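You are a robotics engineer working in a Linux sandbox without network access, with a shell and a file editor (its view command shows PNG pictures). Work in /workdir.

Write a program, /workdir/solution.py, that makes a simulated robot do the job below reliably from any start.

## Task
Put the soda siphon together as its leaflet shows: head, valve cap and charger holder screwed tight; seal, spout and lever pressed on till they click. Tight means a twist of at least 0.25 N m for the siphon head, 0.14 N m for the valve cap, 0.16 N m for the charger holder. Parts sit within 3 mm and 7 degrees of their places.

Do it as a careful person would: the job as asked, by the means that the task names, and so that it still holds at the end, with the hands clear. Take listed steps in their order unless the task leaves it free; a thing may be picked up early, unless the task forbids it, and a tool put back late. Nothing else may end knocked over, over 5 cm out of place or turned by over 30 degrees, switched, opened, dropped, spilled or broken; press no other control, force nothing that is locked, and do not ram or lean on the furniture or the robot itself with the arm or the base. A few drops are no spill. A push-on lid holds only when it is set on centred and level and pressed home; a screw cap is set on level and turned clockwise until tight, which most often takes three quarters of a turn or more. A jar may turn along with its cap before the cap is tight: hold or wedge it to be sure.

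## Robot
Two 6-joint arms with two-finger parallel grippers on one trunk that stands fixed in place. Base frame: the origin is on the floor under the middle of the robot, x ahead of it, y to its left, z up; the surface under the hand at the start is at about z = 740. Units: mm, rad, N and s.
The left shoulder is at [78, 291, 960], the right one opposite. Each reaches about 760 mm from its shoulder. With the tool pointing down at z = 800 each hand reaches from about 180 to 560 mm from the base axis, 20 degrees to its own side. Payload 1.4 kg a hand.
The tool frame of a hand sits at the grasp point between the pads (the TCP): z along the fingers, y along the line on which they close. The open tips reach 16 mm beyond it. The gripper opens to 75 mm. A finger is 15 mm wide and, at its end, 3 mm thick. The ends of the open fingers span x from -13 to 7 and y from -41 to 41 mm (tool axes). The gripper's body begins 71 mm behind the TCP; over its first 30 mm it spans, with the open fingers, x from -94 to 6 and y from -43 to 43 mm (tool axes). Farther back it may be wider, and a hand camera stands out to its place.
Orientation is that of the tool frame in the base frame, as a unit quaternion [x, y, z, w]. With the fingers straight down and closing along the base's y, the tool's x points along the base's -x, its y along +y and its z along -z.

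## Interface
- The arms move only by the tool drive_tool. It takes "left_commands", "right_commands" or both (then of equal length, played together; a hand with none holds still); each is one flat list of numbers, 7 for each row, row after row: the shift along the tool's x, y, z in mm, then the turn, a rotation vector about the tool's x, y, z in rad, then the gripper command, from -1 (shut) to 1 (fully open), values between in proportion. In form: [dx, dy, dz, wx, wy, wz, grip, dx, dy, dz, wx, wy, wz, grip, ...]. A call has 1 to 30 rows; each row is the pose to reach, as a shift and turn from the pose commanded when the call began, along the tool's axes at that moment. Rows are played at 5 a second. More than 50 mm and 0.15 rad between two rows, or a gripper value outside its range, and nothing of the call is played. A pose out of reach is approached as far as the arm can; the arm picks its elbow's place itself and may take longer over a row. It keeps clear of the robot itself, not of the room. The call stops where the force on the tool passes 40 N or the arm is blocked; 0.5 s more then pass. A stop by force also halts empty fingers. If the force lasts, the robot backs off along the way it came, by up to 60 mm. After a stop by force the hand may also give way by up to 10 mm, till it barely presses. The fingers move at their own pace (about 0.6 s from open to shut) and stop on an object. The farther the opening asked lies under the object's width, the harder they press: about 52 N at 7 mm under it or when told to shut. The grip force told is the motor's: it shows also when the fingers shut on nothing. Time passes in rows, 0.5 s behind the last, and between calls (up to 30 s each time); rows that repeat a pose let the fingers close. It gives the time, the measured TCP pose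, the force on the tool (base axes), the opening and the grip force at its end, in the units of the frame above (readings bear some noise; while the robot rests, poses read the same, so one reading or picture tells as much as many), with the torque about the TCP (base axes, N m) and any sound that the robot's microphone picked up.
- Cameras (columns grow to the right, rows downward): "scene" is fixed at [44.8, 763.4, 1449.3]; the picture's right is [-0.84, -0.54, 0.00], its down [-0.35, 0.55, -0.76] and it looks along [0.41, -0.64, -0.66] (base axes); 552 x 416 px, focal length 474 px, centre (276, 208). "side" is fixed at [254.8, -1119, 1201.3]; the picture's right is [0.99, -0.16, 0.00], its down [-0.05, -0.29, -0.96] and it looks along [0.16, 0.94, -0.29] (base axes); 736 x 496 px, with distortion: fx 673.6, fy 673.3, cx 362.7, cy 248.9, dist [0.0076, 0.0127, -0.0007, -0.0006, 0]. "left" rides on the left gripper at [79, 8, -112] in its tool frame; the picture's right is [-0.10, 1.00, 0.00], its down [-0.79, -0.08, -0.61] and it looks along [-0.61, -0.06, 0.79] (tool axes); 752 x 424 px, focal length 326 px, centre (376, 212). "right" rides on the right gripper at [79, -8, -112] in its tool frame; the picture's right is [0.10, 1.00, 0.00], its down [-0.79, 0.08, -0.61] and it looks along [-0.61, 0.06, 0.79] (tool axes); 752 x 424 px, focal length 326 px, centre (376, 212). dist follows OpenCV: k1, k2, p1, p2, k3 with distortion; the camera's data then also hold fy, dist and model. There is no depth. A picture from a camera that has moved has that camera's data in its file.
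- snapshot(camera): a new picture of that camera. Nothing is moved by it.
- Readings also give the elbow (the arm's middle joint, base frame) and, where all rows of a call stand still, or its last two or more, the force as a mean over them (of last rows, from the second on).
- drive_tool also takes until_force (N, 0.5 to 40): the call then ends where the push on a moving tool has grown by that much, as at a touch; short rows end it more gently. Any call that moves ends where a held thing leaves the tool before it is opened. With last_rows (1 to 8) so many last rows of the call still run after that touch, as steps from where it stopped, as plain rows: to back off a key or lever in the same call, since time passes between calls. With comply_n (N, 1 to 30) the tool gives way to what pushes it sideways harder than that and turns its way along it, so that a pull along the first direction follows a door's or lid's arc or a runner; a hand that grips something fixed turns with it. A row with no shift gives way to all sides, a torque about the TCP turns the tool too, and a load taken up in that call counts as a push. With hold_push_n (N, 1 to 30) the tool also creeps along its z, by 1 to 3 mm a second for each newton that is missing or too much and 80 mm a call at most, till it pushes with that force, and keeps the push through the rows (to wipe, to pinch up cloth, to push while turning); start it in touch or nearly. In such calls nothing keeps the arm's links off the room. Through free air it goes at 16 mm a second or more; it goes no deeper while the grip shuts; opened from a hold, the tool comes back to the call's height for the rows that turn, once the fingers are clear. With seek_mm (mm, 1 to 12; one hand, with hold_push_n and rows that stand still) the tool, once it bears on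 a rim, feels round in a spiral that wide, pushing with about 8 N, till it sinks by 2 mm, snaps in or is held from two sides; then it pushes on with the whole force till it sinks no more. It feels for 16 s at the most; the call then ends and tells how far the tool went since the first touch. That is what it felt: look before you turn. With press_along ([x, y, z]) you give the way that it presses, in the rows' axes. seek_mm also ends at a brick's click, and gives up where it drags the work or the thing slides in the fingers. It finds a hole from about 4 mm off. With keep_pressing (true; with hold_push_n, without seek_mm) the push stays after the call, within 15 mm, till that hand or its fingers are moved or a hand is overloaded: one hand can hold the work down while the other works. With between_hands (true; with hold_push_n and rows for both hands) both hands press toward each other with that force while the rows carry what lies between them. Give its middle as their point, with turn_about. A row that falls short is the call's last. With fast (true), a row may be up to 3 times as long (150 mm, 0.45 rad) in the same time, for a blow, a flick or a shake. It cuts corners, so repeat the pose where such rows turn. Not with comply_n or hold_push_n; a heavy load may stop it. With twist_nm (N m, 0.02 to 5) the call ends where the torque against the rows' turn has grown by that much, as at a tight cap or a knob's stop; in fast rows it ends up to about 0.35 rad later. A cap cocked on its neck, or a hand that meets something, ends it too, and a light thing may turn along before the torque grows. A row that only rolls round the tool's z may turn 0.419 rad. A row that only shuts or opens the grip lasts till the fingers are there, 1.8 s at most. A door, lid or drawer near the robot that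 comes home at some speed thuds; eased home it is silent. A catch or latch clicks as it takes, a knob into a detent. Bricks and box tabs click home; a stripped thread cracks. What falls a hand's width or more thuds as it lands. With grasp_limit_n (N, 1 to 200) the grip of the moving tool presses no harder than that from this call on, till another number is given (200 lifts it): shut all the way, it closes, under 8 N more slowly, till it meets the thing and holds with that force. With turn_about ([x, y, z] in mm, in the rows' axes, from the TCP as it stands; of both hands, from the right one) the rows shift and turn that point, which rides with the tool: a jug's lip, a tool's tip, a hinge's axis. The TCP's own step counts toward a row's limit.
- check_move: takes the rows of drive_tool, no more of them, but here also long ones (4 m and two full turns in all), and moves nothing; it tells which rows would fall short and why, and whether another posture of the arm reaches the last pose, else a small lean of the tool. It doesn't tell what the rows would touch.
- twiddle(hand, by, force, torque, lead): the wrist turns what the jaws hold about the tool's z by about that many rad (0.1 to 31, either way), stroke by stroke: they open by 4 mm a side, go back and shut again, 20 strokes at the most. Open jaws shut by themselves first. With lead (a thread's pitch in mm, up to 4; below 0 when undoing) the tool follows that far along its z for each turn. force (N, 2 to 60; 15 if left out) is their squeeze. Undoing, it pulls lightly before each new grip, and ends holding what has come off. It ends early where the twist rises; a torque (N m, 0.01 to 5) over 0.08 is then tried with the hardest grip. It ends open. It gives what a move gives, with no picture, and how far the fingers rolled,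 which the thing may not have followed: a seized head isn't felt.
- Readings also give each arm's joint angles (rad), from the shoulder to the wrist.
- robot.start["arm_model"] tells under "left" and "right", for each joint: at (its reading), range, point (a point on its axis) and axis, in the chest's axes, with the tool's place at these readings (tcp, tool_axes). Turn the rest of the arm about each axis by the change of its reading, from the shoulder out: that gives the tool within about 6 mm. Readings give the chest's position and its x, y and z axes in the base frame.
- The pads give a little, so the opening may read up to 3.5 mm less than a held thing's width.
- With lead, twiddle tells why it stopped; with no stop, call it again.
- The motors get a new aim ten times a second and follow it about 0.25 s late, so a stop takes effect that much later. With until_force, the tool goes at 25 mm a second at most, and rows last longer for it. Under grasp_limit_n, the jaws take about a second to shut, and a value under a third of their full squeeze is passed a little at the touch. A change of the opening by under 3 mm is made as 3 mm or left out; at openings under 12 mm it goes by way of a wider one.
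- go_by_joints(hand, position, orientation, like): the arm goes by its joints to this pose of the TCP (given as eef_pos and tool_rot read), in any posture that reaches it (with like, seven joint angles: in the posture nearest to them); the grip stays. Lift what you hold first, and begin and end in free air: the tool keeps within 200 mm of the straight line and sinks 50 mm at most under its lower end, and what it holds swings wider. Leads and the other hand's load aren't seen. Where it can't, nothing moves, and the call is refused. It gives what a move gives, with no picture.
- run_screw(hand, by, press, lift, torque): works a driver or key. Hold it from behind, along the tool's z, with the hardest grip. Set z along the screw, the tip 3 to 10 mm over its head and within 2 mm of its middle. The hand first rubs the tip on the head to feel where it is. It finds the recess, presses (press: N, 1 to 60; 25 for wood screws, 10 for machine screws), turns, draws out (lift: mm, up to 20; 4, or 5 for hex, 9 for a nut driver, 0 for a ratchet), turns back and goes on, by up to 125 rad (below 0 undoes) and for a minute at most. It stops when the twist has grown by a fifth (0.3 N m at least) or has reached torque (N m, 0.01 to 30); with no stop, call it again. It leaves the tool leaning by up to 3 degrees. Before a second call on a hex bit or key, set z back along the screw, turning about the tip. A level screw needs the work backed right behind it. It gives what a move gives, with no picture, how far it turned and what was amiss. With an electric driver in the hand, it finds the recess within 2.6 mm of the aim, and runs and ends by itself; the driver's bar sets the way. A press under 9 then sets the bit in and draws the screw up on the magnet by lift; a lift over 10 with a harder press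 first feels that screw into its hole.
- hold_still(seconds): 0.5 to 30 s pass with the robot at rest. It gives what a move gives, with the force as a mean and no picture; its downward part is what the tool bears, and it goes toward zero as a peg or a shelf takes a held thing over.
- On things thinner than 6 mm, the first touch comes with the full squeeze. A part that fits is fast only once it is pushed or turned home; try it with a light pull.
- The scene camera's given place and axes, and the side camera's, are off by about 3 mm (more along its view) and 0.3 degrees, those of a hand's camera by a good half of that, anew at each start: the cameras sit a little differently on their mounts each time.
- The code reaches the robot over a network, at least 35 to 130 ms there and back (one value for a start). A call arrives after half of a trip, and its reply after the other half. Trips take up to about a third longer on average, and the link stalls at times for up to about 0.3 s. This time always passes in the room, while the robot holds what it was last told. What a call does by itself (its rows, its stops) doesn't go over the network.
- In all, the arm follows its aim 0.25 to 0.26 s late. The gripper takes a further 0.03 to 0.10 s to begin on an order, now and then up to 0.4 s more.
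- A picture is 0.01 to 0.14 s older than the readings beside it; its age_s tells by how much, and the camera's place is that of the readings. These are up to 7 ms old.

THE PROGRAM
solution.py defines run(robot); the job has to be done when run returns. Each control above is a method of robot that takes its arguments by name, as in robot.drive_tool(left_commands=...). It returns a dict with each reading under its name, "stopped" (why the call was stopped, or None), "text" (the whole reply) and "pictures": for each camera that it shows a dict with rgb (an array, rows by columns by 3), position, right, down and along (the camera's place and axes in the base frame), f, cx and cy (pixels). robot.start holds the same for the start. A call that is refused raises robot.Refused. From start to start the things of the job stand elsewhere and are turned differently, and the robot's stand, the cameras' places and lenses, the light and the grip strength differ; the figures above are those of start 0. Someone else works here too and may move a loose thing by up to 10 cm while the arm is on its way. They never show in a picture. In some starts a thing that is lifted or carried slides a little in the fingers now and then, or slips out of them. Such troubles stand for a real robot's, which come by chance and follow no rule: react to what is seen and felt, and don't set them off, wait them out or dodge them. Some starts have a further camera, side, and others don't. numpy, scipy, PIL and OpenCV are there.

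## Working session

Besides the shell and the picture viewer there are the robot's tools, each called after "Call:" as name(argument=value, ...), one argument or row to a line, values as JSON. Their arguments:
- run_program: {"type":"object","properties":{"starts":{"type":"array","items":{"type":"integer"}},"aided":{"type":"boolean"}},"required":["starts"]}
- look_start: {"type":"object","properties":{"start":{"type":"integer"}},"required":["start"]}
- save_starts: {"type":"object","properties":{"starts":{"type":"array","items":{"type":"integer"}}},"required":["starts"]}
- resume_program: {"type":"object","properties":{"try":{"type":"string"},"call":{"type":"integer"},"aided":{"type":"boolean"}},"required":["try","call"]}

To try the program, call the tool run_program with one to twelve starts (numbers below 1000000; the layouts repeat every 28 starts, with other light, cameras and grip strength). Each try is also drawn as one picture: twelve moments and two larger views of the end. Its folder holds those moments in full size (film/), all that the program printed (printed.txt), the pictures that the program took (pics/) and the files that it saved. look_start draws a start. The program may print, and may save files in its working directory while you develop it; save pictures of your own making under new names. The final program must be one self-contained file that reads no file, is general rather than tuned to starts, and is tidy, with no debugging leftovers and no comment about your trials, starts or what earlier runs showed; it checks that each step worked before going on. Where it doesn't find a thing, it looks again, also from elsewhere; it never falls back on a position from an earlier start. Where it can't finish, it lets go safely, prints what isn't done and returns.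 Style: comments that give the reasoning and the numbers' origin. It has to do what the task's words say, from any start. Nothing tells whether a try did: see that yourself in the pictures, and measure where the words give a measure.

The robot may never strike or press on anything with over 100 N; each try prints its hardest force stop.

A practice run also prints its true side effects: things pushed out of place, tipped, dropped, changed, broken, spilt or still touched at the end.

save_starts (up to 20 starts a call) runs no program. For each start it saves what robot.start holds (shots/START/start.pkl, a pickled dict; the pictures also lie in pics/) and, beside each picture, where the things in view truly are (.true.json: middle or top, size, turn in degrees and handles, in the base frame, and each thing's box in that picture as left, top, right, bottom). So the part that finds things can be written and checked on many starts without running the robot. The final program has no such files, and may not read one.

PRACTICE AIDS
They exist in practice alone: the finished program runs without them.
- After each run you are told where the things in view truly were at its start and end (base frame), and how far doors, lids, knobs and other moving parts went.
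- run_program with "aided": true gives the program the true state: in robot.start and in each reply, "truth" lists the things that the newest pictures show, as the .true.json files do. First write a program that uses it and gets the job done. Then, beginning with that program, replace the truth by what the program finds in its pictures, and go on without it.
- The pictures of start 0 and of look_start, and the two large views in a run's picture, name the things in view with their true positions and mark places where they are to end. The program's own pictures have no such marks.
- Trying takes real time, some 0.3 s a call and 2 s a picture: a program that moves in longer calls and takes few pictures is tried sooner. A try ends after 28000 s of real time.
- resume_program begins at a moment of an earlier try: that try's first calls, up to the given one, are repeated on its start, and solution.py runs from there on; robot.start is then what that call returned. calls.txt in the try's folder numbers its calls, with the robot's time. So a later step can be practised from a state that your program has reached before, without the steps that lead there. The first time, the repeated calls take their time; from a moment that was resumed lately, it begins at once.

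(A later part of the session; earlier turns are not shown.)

View /workdir/view/a.png

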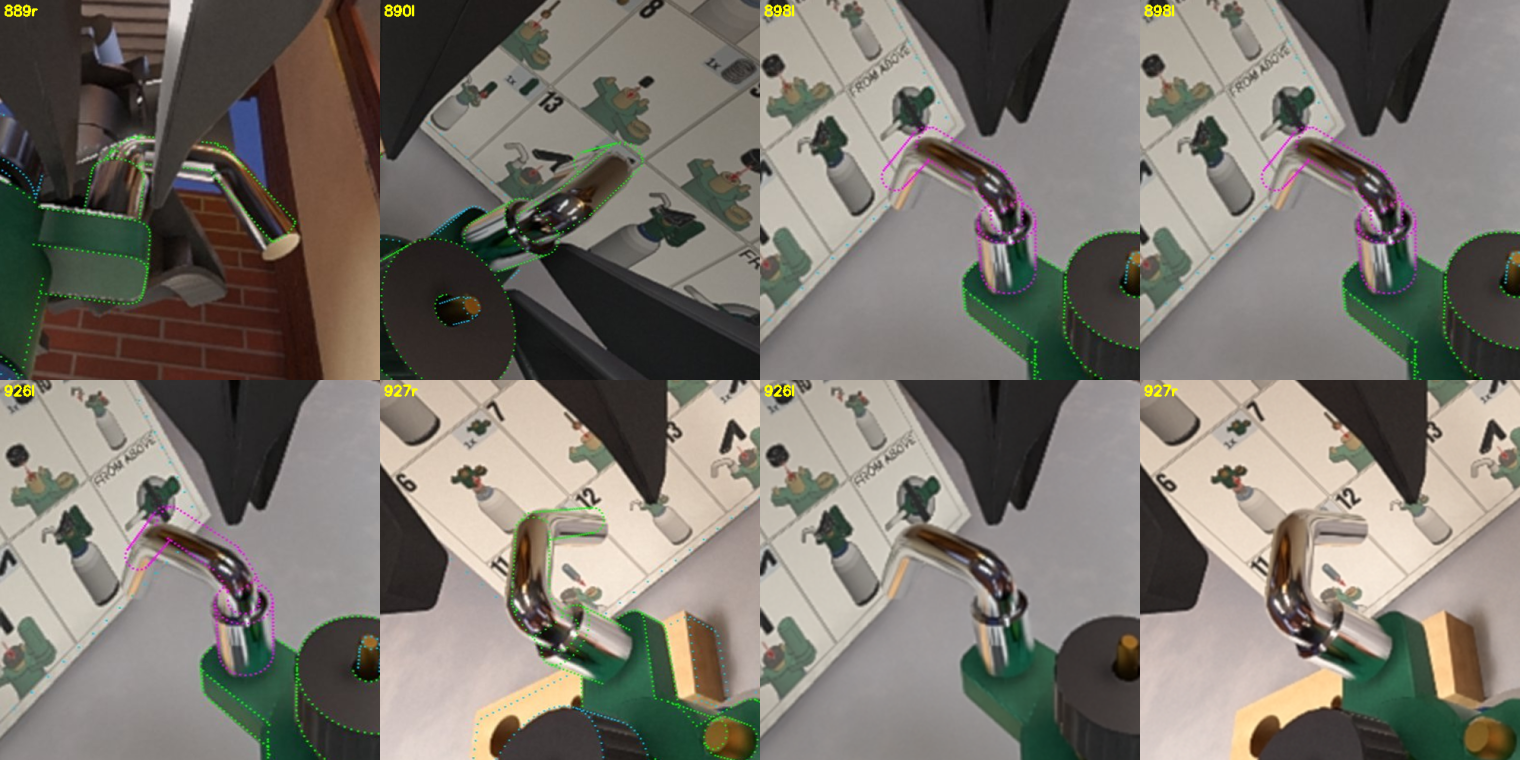

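```bash
cd /workdir; wc -l src/*.py tools/*.py; ls
```

```text
   265 src/a_geometry.py
    84 src/b_parts.py
   127 src/c_arm.py
   137 src/d_belief.py
   218 src/e_pictures.py
   206 src/f_sight.py
   185 src/g_motion.py
   307 src/h_plans.py
   258 src/i_skills.py
   126 src/j_fasten.py
    80 src/z_debug.py
    72 tools/base0.py
    11 tools/build.py
    67 tools/cal1.py
    46 tools/cal2.py
     6 tools/cal3.py
    21 tools/crops.py
    20 tools/e1.py
    12 tools/e2.py
     9 tools/e3.py
     7 tools/ed.py
    27 tools/exp_body.py
    15 tools/exp_survey.py
    16 tools/exp_track.py
    30 tools/fake.py
    56 tools/fit0.py
    61 tools/fit1.py
    44 tools/fitfinger.py
    21 tools/fitk.py
    13 tools/geo.py
    40 tools/kin.py
    19 tools/kin_probe.py
    15 tools/lay.py
     3 tools/lay2.py
    11 tools/lib.py
    19 tools/ov.py
    10 tools/ovs.py
    27 tools/pshapes.py
    12 tools/rect.py
    45 tools/refit.py
    13 tools/refit1.py
    16 tools/sheet.py
    16 tools/t_find.py
    16 tools/t_plan.py
    65 tools/t_track.py
     7 tools/truth.py
  2881 total
pics
runs
shots
solution.py
src
start0
tools
view
```

```bash
cd /workdir; cat src/a_geometry.py src/b_parts.py src/c_arm.py
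```

```text
import functools
import itertools
import math
from dataclasses import dataclass

import cv2
import numpy as np
from scipy.sparse.csgraph import dijkstra
from scipy.spatial import ConvexHull, cKDTree
from scipy.spatial.transform import Rotation


# ---------------------------------------------------------------------------
# Poses: 4 x 4 matrices, in mm
# ---------------------------------------------------------------------------

UP = np.array([0.0, 0.0, 1.0])
TABLE = 740.0  # height of the table, from the task


def unit(v):
    return v / np.linalg.norm(v, axis=-1, keepdims=True)


def rot(vector):
    """Rotation matrix of a rotation vector."""
    return cv2.Rodrigues(np.asarray(vector, float))[0]


def rotvec(R):
    return cv2.Rodrigues(np.ascontiguousarray(R[:3, :3]))[0].ravel()


def pose(p=(0, 0, 0), R=None):
    T = np.eye(4)
    T[:3, 3] = p
    if R is not None:
        T[:3, :3] = R[:3, :3]
    return T


def turn(axis, degrees):
    """A turn about the x, y or z axis, as a pose."""
    c, s = math.cos(math.radians(degrees)), math.sin(math.radians(degrees))
    i, j = {"x": (1, 2), "y": (2, 0), "z": (0, 1)}[axis]
    T = np.eye(4)
    T[i, i], T[i, j], T[j, i], T[j, j] = c, -s, s, c
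    return T


def shift(x=0.0, y=0.0, z=0.0):
    return pose((x, y, z))


def inv(T):
    return pose(-T[:3, :3].T @ T[:3, 3], T[:3, :3].T)


def apply(T, points):
    return np.asarray(points, float) @ T[:3, :3].T + T[:3, 3]


def nudge(T, d):
    """T shifted by d[:3] and turned about its own origin by d[3:], in the outer axes."""
    return pose(T[:3, 3] + d[:3], rot(d[3:]) @ T[:3, :3])


def gap(A, B):
    """The six numbers d for which nudge(A, d) is B."""
    return np.r_[B[:3, 3] - A[:3, 3], rotvec(B[:3, :3] @ A[:3, :3].T)]


def adjoint(T):
    """Carries a twist (shift, turn) given in the frame T to one about the outer origin."""
    (x, y, z), R = T[:3, 3], T[:3, :3]
    A = np.zeros((6, 6))
    A[:3, :3] = A[3:, 3:] = R
    A[:3, 3:] = np.array([[0, -z, y], [z, 0, -x], [-y, x, 0]]) @ R
    return A


def moved(T, twist):
    """T moved by a twist given in its own frame."""
    return T @ pose(twist[:3], rot(twist[3:]))


def blend(A, B, share):
    return nudge(A, gap(A, B) * share)


def angle(u, v):
    """Degrees between two directions."""
    return math.degrees(math.atan2(np.linalg.norm(np.cross(u, v)), np.dot(u, v)))


def swing(u, v):
    """The least rotation that takes direction u to direction v."""
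    axis = np.cross(u, v)
    if np.linalg.norm(axis) < 1e-9:
        axis = np.cross(u, (0.6, 0.8, 0.0) if abs(u[2]) > 0.5 else UP)
    return rot(unit(axis) * math.radians(angle(u, v)))


def heading(v):
    return math.degrees(math.atan2(v[1], v[0]))


def wrap(degrees):
    return (degrees + 180) % 360 - 180


# ---------------------------------------------------------------------------
# Shapes: unions of turned profiles and convex blocks
# ---------------------------------------------------------------------------

class Lathe:
    """A profile of (radius, height) corners turned about an axis; it runs from below, outward, up."""

    def __init__(self, colour, profile, at=(0, 0, 0), axis=UP, creases=True):
        self.colour, self.profile = colour, np.array(profile, float)
        self.frame = pose(at, swing(UP, unit(np.array(axis, float))))
        self.size = math.hypot(2 * self.profile[:, 0].max(), np.ptp(self.profile[:, 1]))
        step = np.diff(self.profile, axis=0)
        slope = np.arctan2(step[:, 1], step[:, 0])
        bend = np.abs(wrap(np.degrees(slope - np.roll(slope, 1))))
        # Corners that bend by under 50 degrees are shaded smoothly and show only in the outline.
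        self.rings = [(*c, step[i - 1], step[i], creases and bend[i] > 50)
                      for i, c in enumerate(self.profile[:-1]) if c[0] > 0]

    def cast(self, eye, rays):
        """Distance along each ray to the first of the cone faces."""
        eye = (eye - self.frame[:3, 3]) @ self.frame[:3, :3]
        rays = rays @ self.frame[:3, :3]
        (r0, z0), (dr, dz) = self.profile[:-1].T, np.diff(self.profile, axis=0).T
        oo, od, rise = eye[:2] @ eye[:2], (rays[:, :2] @ eye[:2])[:, None], rays[:, 2:]
        dd = 1 - rise ** 2
        a, b = dz * r0 + dr * (eye[2] - z0), dr * rise
        best = np.full(len(rays), np.inf)
        with np.errstate(invalid="ignore", divide="ignore"):
            root = np.abs(dz) * np.sqrt(dz ** 2 * (od ** 2 - dd * oo) + dd * a * a - 2 * a * b * od + b * b * oo)
            for sign in (-1, 1):
                t = (a * b - dz ** 2 * od + sign * root) / (dz ** 2 * dd - b * b)
                r, z = np.sqrt(oo + t * (2 * od + t * dd)) - r0, eye[2] + t * rise - z0
                along = (r * dr + z * dz) / (dr ** 2 + dz ** 2)
                hit = (t > 0) & (along >= 0) & (along <= 1) & (np.abs(r * dz - z * dr) < 0.01)
                best = np.minimum(best, np.where(hit, t, np.inf).min(axis=1))
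        return best

    def edges(self, eye, step):
        """Points and tangents of the rings and of the outline as seen from the eye."""
        eye = (eye - self.frame[:3, 3]) @ self.frame[:3, :3]
        found = [np.zeros((6, 0))]
        for r, z, before, after, crease in self.rings:
            count = min(max(int(2 * np.pi * r / step), 8), 72)
            a = np.arange(count) * (2 * np.pi / count)
            c, s = np.cos(a), np.sin(a)
            out, up = eye[0] * c + eye[1] * s - r, eye[2] - z
            outline = (before[1] * out - before[0] * up) * (after[1] * out - after[0] * up) < 0
            found.append(np.array([r * c, r * s, 0 * a + z, -s, c, 0 * a])[:, outline | crease])
        for (r0, z0), (dr, dz) in zip(self.profile, np.diff(self.profile, axis=0)):
            reach, a, length = dz * math.hypot(eye[0], eye[1]), dz * r0 + dr * (eye[2] - z0), math.hypot(dr, dz)
            if reach > abs(a):
                count = min(max(int(length / step), 1), 40)
                share = (np.arange(count) + 0.5) / count
                for sign in (-1, 1):
                    at = math.atan2(eye[1], eye[0]) + sign * math.acos(a / reach)
                    c, s, r, one = math.cos(at), math.sin(at), r0 + share * dr, np.full(count, 1 / length)
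                    found.append(np.array([r * c, r * s, z0 + share * dz, dr * c * one, dr * s * one, dz * one]))
        found = np.hstack(found).T
        return apply(self.frame, found[:, :3]), found[:, 3:] @ self.frame[:3, :3].T

    def skin(self, step):
        """Points all over the surface, at most a step apart."""
        points = []
        for a, b in zip(self.profile, self.profile[1:]):
            for r, z in np.linspace(a, b, int(np.linalg.norm(b - a) / step) + 1, endpoint=False):
                at = np.linspace(0, 2 * np.pi, int(2 * np.pi * r / step) + 3, endpoint=False)
                points.append(np.c_[r * np.cos(at), r * np.sin(at), 0 * at + z])
        return apply(self.frame, np.vstack(points))


class Block:
    """The convex hull of some corners."""

    def __init__(self, colour, corners):
        hull = ConvexHull(np.array(corners, float))
        self.colour, self.corners, self.facets = colour, hull.points, hull.simplices
        self.planes, self.size = np.unique(hull.equations.round(5), axis=0), np.linalg.norm(np.ptp(hull.points, axis=0))
        sides = [(hull.points[np.delete(facet, k)], hull.equations[[i, j]])
                 for i, facet in enumerate(hull.simplices) for k, j in enumerate(hull.neighbors[i])
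                 if i < j and hull.equations[i, :3] @ hull.equations[j, :3] < 0.9999]
        self.ends, self.faces = (np.array(column) for column in zip(*sides))

    def cast(self, eye, rays):
        facing = rays @ self.planes[:, :3].T
        with np.errstate(invalid="ignore", divide="ignore"):
            t = -(self.planes @ np.r_[eye, 1]) / facing
        enter, leave = np.where(facing < 0, t, 0).max(axis=1), np.where(facing >= 0, t, np.inf).min(axis=1)
        return np.where((enter > 0) & (enter <= leave), enter, np.inf)

    def edges(self, eye, step):
        outline = (self.faces[..., :3] @ eye + self.faces[..., 3]).prod(axis=1) < 0
        sharp = self.faces[..., :3].prod(axis=1).sum(axis=1) < 0.6
        starts, ways = self.ends[:, 0], self.ends[:, 1] - self.ends[:, 0]
        counts = np.minimum(np.linalg.norm(ways, axis=1) / step, 40).astype(int) * (outline | sharp)
        side = np.repeat(np.arange(len(counts)), counts)
        share = (np.arange(len(side)) - (np.cumsum(counts) - counts)[side] + 0.5) / counts[side]
        return starts[side] + share[:, None] * ways[side], unit(ways[side])

    def skin(self, step):
        points = []
        for a, b, c in self.corners[self.facets]:
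            n = int(max(np.linalg.norm(b - a), np.linalg.norm(c - a), np.linalg.norm(c - b)) / step) + 1
            i, j = np.triu_indices(n + 1)
            points.append(a + i[:, None] / n * (b - a) + (n - j)[:, None] / n * (c - a))
        return np.vstack(points)


def box(colour, x, y, z):
    return Block(colour, [(a, b, c) for a in x for b in y for c in z])


def ring(colour, inner, outer, low, high, at=(0, 0, 0)):
    return Lathe(colour, [(inner, low), (outer, low), (outer, high), (inner, high)] + [(inner, low)] * int(inner > 0), at)


def thinned(points, step):
    """One point of each cell of a grid."""
    return points[np.unique(np.floor(points / step), axis=0, return_index=True)[1]]


class Shape:
    def __init__(self, *solids, step=5.0):
        self.solids = solids
        points = np.vstack([s.skin(step) for s in solids])
        self.skin = np.vstack([thinned(points, step * 0.7), thinned(points[ConvexHull(points).vertices], step * 0.4)])
        self.middle = (points.min(axis=0) + points.max(axis=0)) / 2
        self.radius = np.linalg.norm(self.skin - self.middle, axis=1).max() + 1

    def cast(self, T, eye, rays):
        """For rays from the eye to this shape at pose T: the distance to it, and its colour there."""
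        eye, rays = (eye - T[:3, 3]) @ T[:3, :3], rays @ T[:3, :3]
        depth, colour = np.full(len(rays), np.inf), np.zeros(len(rays), int)
        to = self.middle - eye
        near = np.flatnonzero(to @ to - np.maximum(rays @ to, 0) ** 2 < self.radius ** 2)
        if len(near):
            t = np.array([s.cast(eye, rays[near]) for s in self.solids])
            depth[near] = t.min(axis=0)
            colour[near] = np.array([s.colour for s in self.solids])[t.argmin(axis=0)] * np.isfinite(depth[near])
        return depth, colour

    def edges(self, T, eye, step):
        """Edge points and tangents in the shape's own frame, hidden ones included; sparser on large solids."""
        found = [s.edges((eye - T[:3, 3]) @ T[:3, :3], max(step, s.size / 36)) for s in self.solids]
        return np.vstack([p for p, _ in found]), np.vstack([t for _, t in found])


def cast(bodies, eye, rays):
    """Distance and colour of the nearest of some (shape, pose) bodies along each ray."""
    depth, colour = np.full(len(rays), np.inf), np.zeros(len(rays), int)
    for shape, T in bodies:
        d, c = shape.cast(T, eye, rays)
        colour = np.where(d < depth, c, colour)
        depth = np.minimum(d, depth)
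    return depth, colour


# ---------------------------------------------------------------------------
# The parts. Each is drawn upright as it is fitted, its origin at the middle of its lower end.
# Sizes (mm) were measured by fitting these outlines to close pictures from several sides.
# ---------------------------------------------------------------------------

NOTHING, BLUE, RED, ORANGE, YELLOW, BRASS, GREEN, BLACK, WHITE, SLATE, METAL, THREAD, WOOD, PAPER, ROBOT = range(15)


def tube(colour, radius, a, b):
    """A round rod from a to b."""
    length = math.dist(a, b)
    return Lathe(colour, [(0, 0), (radius, 0), (radius, length), (0, length)], a, np.subtract(b, a), creases=False)


def head_arm(degrees, length, half_width, rounding):
    """One of the three flat arms of the head, with rounded corners at its end."""
    plan = [(10, half_width)] + [(length - rounding * (1 - math.cos(a)), half_width - rounding * (1 - math.sin(a)))
                                 for a in np.radians([0, 30, 60, 90])]
    corners = [(x, side * y, z) for x, y in plan for side in (-1, 1) for z in (27.2, 37.95)]
    return Block(GREEN, apply(turn("z", degrees), corners))


def head_pin(at):
    return Lathe(BRASS, [(0, 38), (3.8, 38), (3.8, 47.5), (2.8, 50), (0, 50)], at)


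INLET, SPOUT_PIN, LEVER_PIN = (51.2, 0, 0), (-37.9, 0, 0), (0, 32.5, 0)
SPOUT_PATH = [(0, 0, 20), (0, 0, 26.2), (4.9, 0, 31.8), (29, 0, 32.6), (47, 0, 7.9)]

SHAPES = {
    "bottle": Shape(ring(BLACK, 0, 44.5, 0, 12),
                    Lathe(METAL, [(0, 1), (43.7, 1), *[(17 + 26.7 * math.cos(a), 122 + 36 * math.sin(a))
                                                       for a in np.radians(range(0, 91, 15))], (0, 158)], creases=False),
                    ring(METAL, 12.8, 17.1, 158, 171), ring(THREAD, 12.8, 17.1, 171, 185), step=7),
    "collar": Shape(ring(BLUE, 18.6, 28, 0, 9)),
    "sleeve": Shape(Lathe(WHITE, [(8.8, 0), (12.3, 0), (12.3, 55.9), (17.4, 55.9), (17.4, 59), (8.8, 59), (8.8, 0)])),
    "riser": Shape(Lathe(YELLOW, [(0, 0), (3.9, 0), (3.9, 158), (8.2, 169.7), (15.8, 169.7), (15.8, 172.9),
                                  (4, 172.9), (4, 180), (0, 180)])),
    "gasket": Shape(ring(RED, 5.8, 17, 0, 6)),
    "head": Shape(Lathe(GREEN, [(0, 26), (18, 26), (18, 0), (23.2, 0), (23.2, 38), (0, 38)]),
                  ring(BRASS, 6.7, 11.2, 38, 62), ring(BRASS, 9.9, 13.4, 38, 47.2, INLET),
                  head_pin(SPOUT_PIN), head_pin(LEVER_PIN),
                  head_arm(0, 64.3, 13.9, 7), head_arm(180, 48.6, 11.3, 5), head_arm(90, 40.7, 8.6, 6), step=4),
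    "piston": Shape(Lathe(BRASS, [(0, 0), (6.3, 0), (6.3, 6.7), (2.4, 6.7), (2.4, 33), (1.8, 36), (0, 36)]), step=3),
    "spring": Shape(ring(METAL, 4.5, 5.8, 0, 13), step=3),
    "cap": Shape(Lathe(BLACK, [(12, 0), (16, 0), (16, 15), (3.3, 15), (3.3, 12.5), (12, 12.5), (12, 0)]), step=4),
    "spout": Shape(Lathe(METAL, [(0, 14), (4, 14), (4, 0), (7.7, 0), (7.7, 20), (0, 20)]),
                   *[tube(METAL, 4.2, a, b) for a, b in zip(SPOUT_PATH, SPOUT_PATH[1:])], step=4),
    "seal": Shape(ring(ORANGE, 4.3, 9.5, 0, 9.7), step=3),
    "charger": Shape(Lathe(SLATE, [(0, 0), (4.3, 0), (4.3, 9.6), (8.8, 17.5), (8.8, 55.6), (7.1, 61.2), (4, 64),
                                   (0, 64)]), step=4),
    "holder": Shape(Lathe(GREEN, [(0, 69), (11.2, 68.9), (11.2, 12), (14.2, 11.9), (14.2, 0), (17.3, 0), (17.3, 12.3),
                                  (14.8, 12.4), (14.8, 68), (10, 73), (0, 73)])),
    "lever": Shape(Lathe(BLACK, [(0, 14), (4, 14), (4, 0), (7.9, 0), (7.9, 44), (0, 44)]),
                   Block(BLACK, [(x, side * w, z + rise) for x, w, rise in ((0, 6.8, 0), (73, 10.1, 1.6), (77, 6.1, 1.6))
                                 for side in (-1, 1) for z in (37.5, 43.7)]), step=4),
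    # Not parts, but in the way: the draining block, and the A3 leaflet that leans back by 27 degrees.
    "block": Shape(box(WOOD, (-90, 90), (-28, 28), (0, 38)), step=8),
    "leaflet": Shape(Block(PAPER, [(x + d, y, z) for x, z in ((0, 0), (134, 265)) for d in (0, 2) for y in (-210, 210)]),
                     step=14),
}

ROUND = set(SHAPES) - {"head", "spout", "lever", "block", "leaflet"}

# How each may rest on the table, as its turn about its x axis; the usual way first. The odd angles
# are those of a part lying on its wide end and its narrow one.
RESTS = {
    "bottle": [0], "collar": [0], "sleeve": [0, 84.8, 180], "riser": [86], "gasket": [0], "head": [0],
    "piston": [0, 98.4], "spring": [0, 90], "cap": [0, 180, 90], "spout": [92, -92], "seal": [0, 90],
    "charger": [0, 90], "holder": [92.6, 0], "lever": [90, -90], "block": [0], "leaflet": [0],
}

# The rests in which a part may be set down on its way: it stays put, and can be taken up again.
SETTLED = {name: RESTS[name] if name in ("spout", "lever") else RESTS[name][:1] for name in RESTS} | {
    "sleeve": [0, 84.8], "charger": [90], "holder": [92.6, 0], "cap": [0, 90], "piston": [0, 98.4]}


def resting(name, tilt, x, y, degrees):
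    """The pose of a thing on the table with its middle over (x, y)."""
    T = turn("z", degrees) @ turn("x", tilt)
    middle = apply(T, SHAPES[name].middle)
    return shift(x - middle[0], y - middle[1], TABLE - apply(T, SHAPES[name].skin)[:, 2].min()) @ T


# ---------------------------------------------------------------------------
# The arms. Link lengths and joint ranges are those of robot.start["arm_model"].
# ---------------------------------------------------------------------------

SIDE = {"left": 1, "right": -1}
OTHER = {"left": "right", "right": "left"}
UPPER_ARM, FOREARM, FOREARM_BEND, WRIST = 264.0, math.hypot(245, 60), math.atan2(60, 245), 74.0
WRIST_TO_TCP = np.array([44.0, 0.0, 166.3])
JOINT_LOW = np.array([-2.583, -1.536, 0.035, -1.536, 0.035, -2.059])
JOINT_HIGH = np.array([3.019, 2.059, 3.054, 1.536, 3.107, 2.059])
DOWN = np.diag([-1.0, 1.0, -1.0, 1.0])  # fingers straight down, camera on the robot's side
OPEN = 75.0


def shoulder(hand):
    return np.array([60.0, 300.0 * SIDE[hand], 960.0])


def chain(hand, q):
    """The tool's pose, and a point and the axis of each joint."""
    side = SIDE[hand]
    q1, q2, q3, q4, q5, q6 = np.degrees(q)
    one = pose(shoulder(hand)) @ turn("z", -side * q1)
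    two = one @ shift(x=20) @ turn("y", q2)
    three = two @ shift(z=UPPER_ARM) @ turn("y", q3 - 90)
    four = three @ shift(245, 0, 60) @ turn("y", q4 - 90)
    five = four @ shift(z=-WRIST) @ turn("x", side * (q5 - 90))
    points = np.array([T[:3, 3] for T in (one, two, three, four, five, five)])
    axes = np.array([-side * UP, one[:3, 1], one[:3, 1], one[:3, 1], side * four[:3, 0], side * five[:3, 2]])
    return five @ turn("z", side * q6) @ DOWN @ pose(WRIST_TO_TCP), points, axes


def joints(hand, T):
    """The joint angles for a tool pose, or for an array of them. Out of reach, the elbow passes its limit."""
    side = SIDE[hand]
    x, y, z = np.moveaxis(T[..., :3, 3] - T[..., :3, :3] @ WRIST_TO_TCP - shoulder(hand), -1, 0)
    bearing = np.arctan2(y, x)
    c, s, M = np.cos(bearing), np.sin(bearing), np.moveaxis(T @ DOWN, (-2, -1), (0, 1))
    ahead, across = c * M[0] + s * M[1], c * M[1] - s * M[0]
    pitch, lean = np.arctan2(ahead[2], M[2, 2]), np.arcsin(np.clip(-across[2], -1, 1))
    out, up = np.hypot(x, y) - 20 + WRIST * np.sin(pitch), z + WRIST * np.cos(pitch)
    cosine = (out ** 2 + up ** 2 - UPPER_ARM ** 2 - FOREARM ** 2) / (2 * UPPER_ARM * FOREARM)
    elbow = np.arccos(np.clip(cosine, -1, 1)) - 2 * np.maximum(cosine - 1, 0)
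    q2 = np.arctan2(out, up) - np.arctan2(FOREARM * np.sin(elbow), UPPER_ARM + FOREARM * np.cos(elbow))
    q3 = elbow + FOREARM_BEND
    return np.stack([-side * bearing, q2, q3, pitch - q2 - q3 + np.pi, np.pi / 2 + side * lean,
                     side * np.arctan2(across[0], across[1])], axis=-1)


def leeway(q):
    """How far (rad) a posture is from a joint's limit or from the straight arm; below zero beyond."""
    return np.minimum(np.minimum(q - JOINT_LOW, JOINT_HIGH - q).min(axis=-1), (q[..., 2] - FOREARM_BEND) / 2)


# One sigma of each joint's offset (rad), and of the shoulder's place (mm) and tilt (rad).
OFFSETS, SHOULDER_ERROR = np.array([0.01, 0.012, 0.02, 0.03, 0.03, 0.03]), np.array([7, 2, 2, 0.003, 0.01, 0.003])
# The joints give under the gripper's weight by about so many rad for each 100 mm of its lever, give or take half.
SAG, SAG_TERMS = np.array([0, 0.0025, 0.003, 0.012, 0.012, 0.012]), slice(30, 36)


def error_terms(hand, q):
    """The ways in which the tool may truly lie off its reading: twists about the base origin, one sigma each.

    The sizes come from comparing pictures with readings in many postures: every joint has an offset
    of 1 to 2 degrees and a smaller share that grows with its angle, the wrist sags under the
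    gripper, and the shoulder may sit up to a centimetre off.
    """
    T, points, axes = chain(hand, q)
    spins = np.hstack([np.cross(points, axes), axes])
    swung = q - (0, 0.5, 1.5, 0.8, 1.57, 0)
    weight = np.cross(apply(T, (-30, 0, -100)) - points, -UP) / 100
    sag = (weight * axes).sum(axis=1)
    factors = [OFFSETS, 0.008 * np.sin(swung), 0.008 * (1 - np.cos(swung)), 0.002 * np.sin(2 * swung),
               sag * SAG / 2]
    terms = [spins * f[:, None] for f in factors]
    terms.insert(1, adjoint(pose(shoulder(hand))).T * SHOULDER_ERROR[:, None])
    terms.append(adjoint(T).T * np.array([1, 1, 1, 0.002, 0.002, 0.002])[:, None])
    return np.vstack(terms).T


def camera_mount(hand):
    """Where the hand's camera sits in the tool frame, from the task."""
    s = SIDE[hand]
    right, along = unit(np.array([-0.0965 * s, 0.9953, 0.0008 * s])), unit(np.array([-0.6096, -0.0598 * s, 0.7905]))
    down = unit(np.cross(along, right))
    return pose((79.3, 8 * s, -112.2), np.c_[np.cross(down, along), down, along])


# A finger's sections as (z, x of its back, thickness), measured in pictures; its front lies at x = 6.
FINGER_SECTIONS = [(16, -3.4, 1.9), (8.8, -11.7, 3.8), (-12.3, -26.6, 7.5), (-38, -43.9, 18.3), (-54, -64, 25),
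                   (-71, -94, 25)]


def finger_blocks(side):
    def section(z, back, thick):
        return [(6, 0, z), (6, side * thick, z), (back, 0, z), (back, side * min(thick, 3), z)]
    return [Block(ROBOT, section(*a) + section(*b)) for a, b in zip(FINGER_SECTIONS, FINGER_SECTIONS[1:])]


def palm_solids(hand):
    """The gripper's body, its motors, and the camera on its stalk, as the other hand's camera shows them."""
    return [box(ROBOT, (-100, 8), (-48, 48), (-92, -68)), ring(ROBOT, 0, 31, -200, -92, (-44, 0, 0)),
            box(ROBOT, (-14, 75), (-12, 12), (-130, -120)),
            Block(ROBOT, apply(camera_mount(hand), box(ROBOT, (-15, 15), (-15, 15), (-28, -1)).corners))]


FINGERS = {side: Shape(*finger_blocks(side), step=3) for side in (-1, 1)}
FINGERTIPS = {side: Shape(*finger_blocks(side)[:3]) for side in (-1, 1)}
PALMS = {hand: Shape(*palm_solids(hand), step=10) for hand in SIDE}

# The plate that carries the arms, the mast and the shoulders, as check_move feels them.
TRUNK = Shape(box(ROBOT, (-20, 150), (-460, 460), (780, 848)), box(ROBOT, (-20, 45), (-70, 70), (848, 1400)),
              *[ring(ROBOT, 0, 50, 848, 1000, shoulder(hand) * (1, 1, 0)) for hand in SIDE], step=14)


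def gripper(hand, T, opening):
    """The (shape, pose) bodies of a hand."""
    return [(FINGERS[side], T @ shift(y=side * opening / 2)) for side in (-1, 1)] + [(PALMS[hand], T)]


def limbs(hand, q):
    """Middles and radii of balls that cover the forearm, the wrist and the motor that stands out from it."""
    _, points, axes = chain(hand, q)
    return (np.vstack([np.linspace(points[2], points[3], 7), points[4] + np.outer((0, 40, 75), SIDE[hand] * axes[4])]),
            np.r_[np.linspace(75, 42, 7), 40, 42, 44])
```

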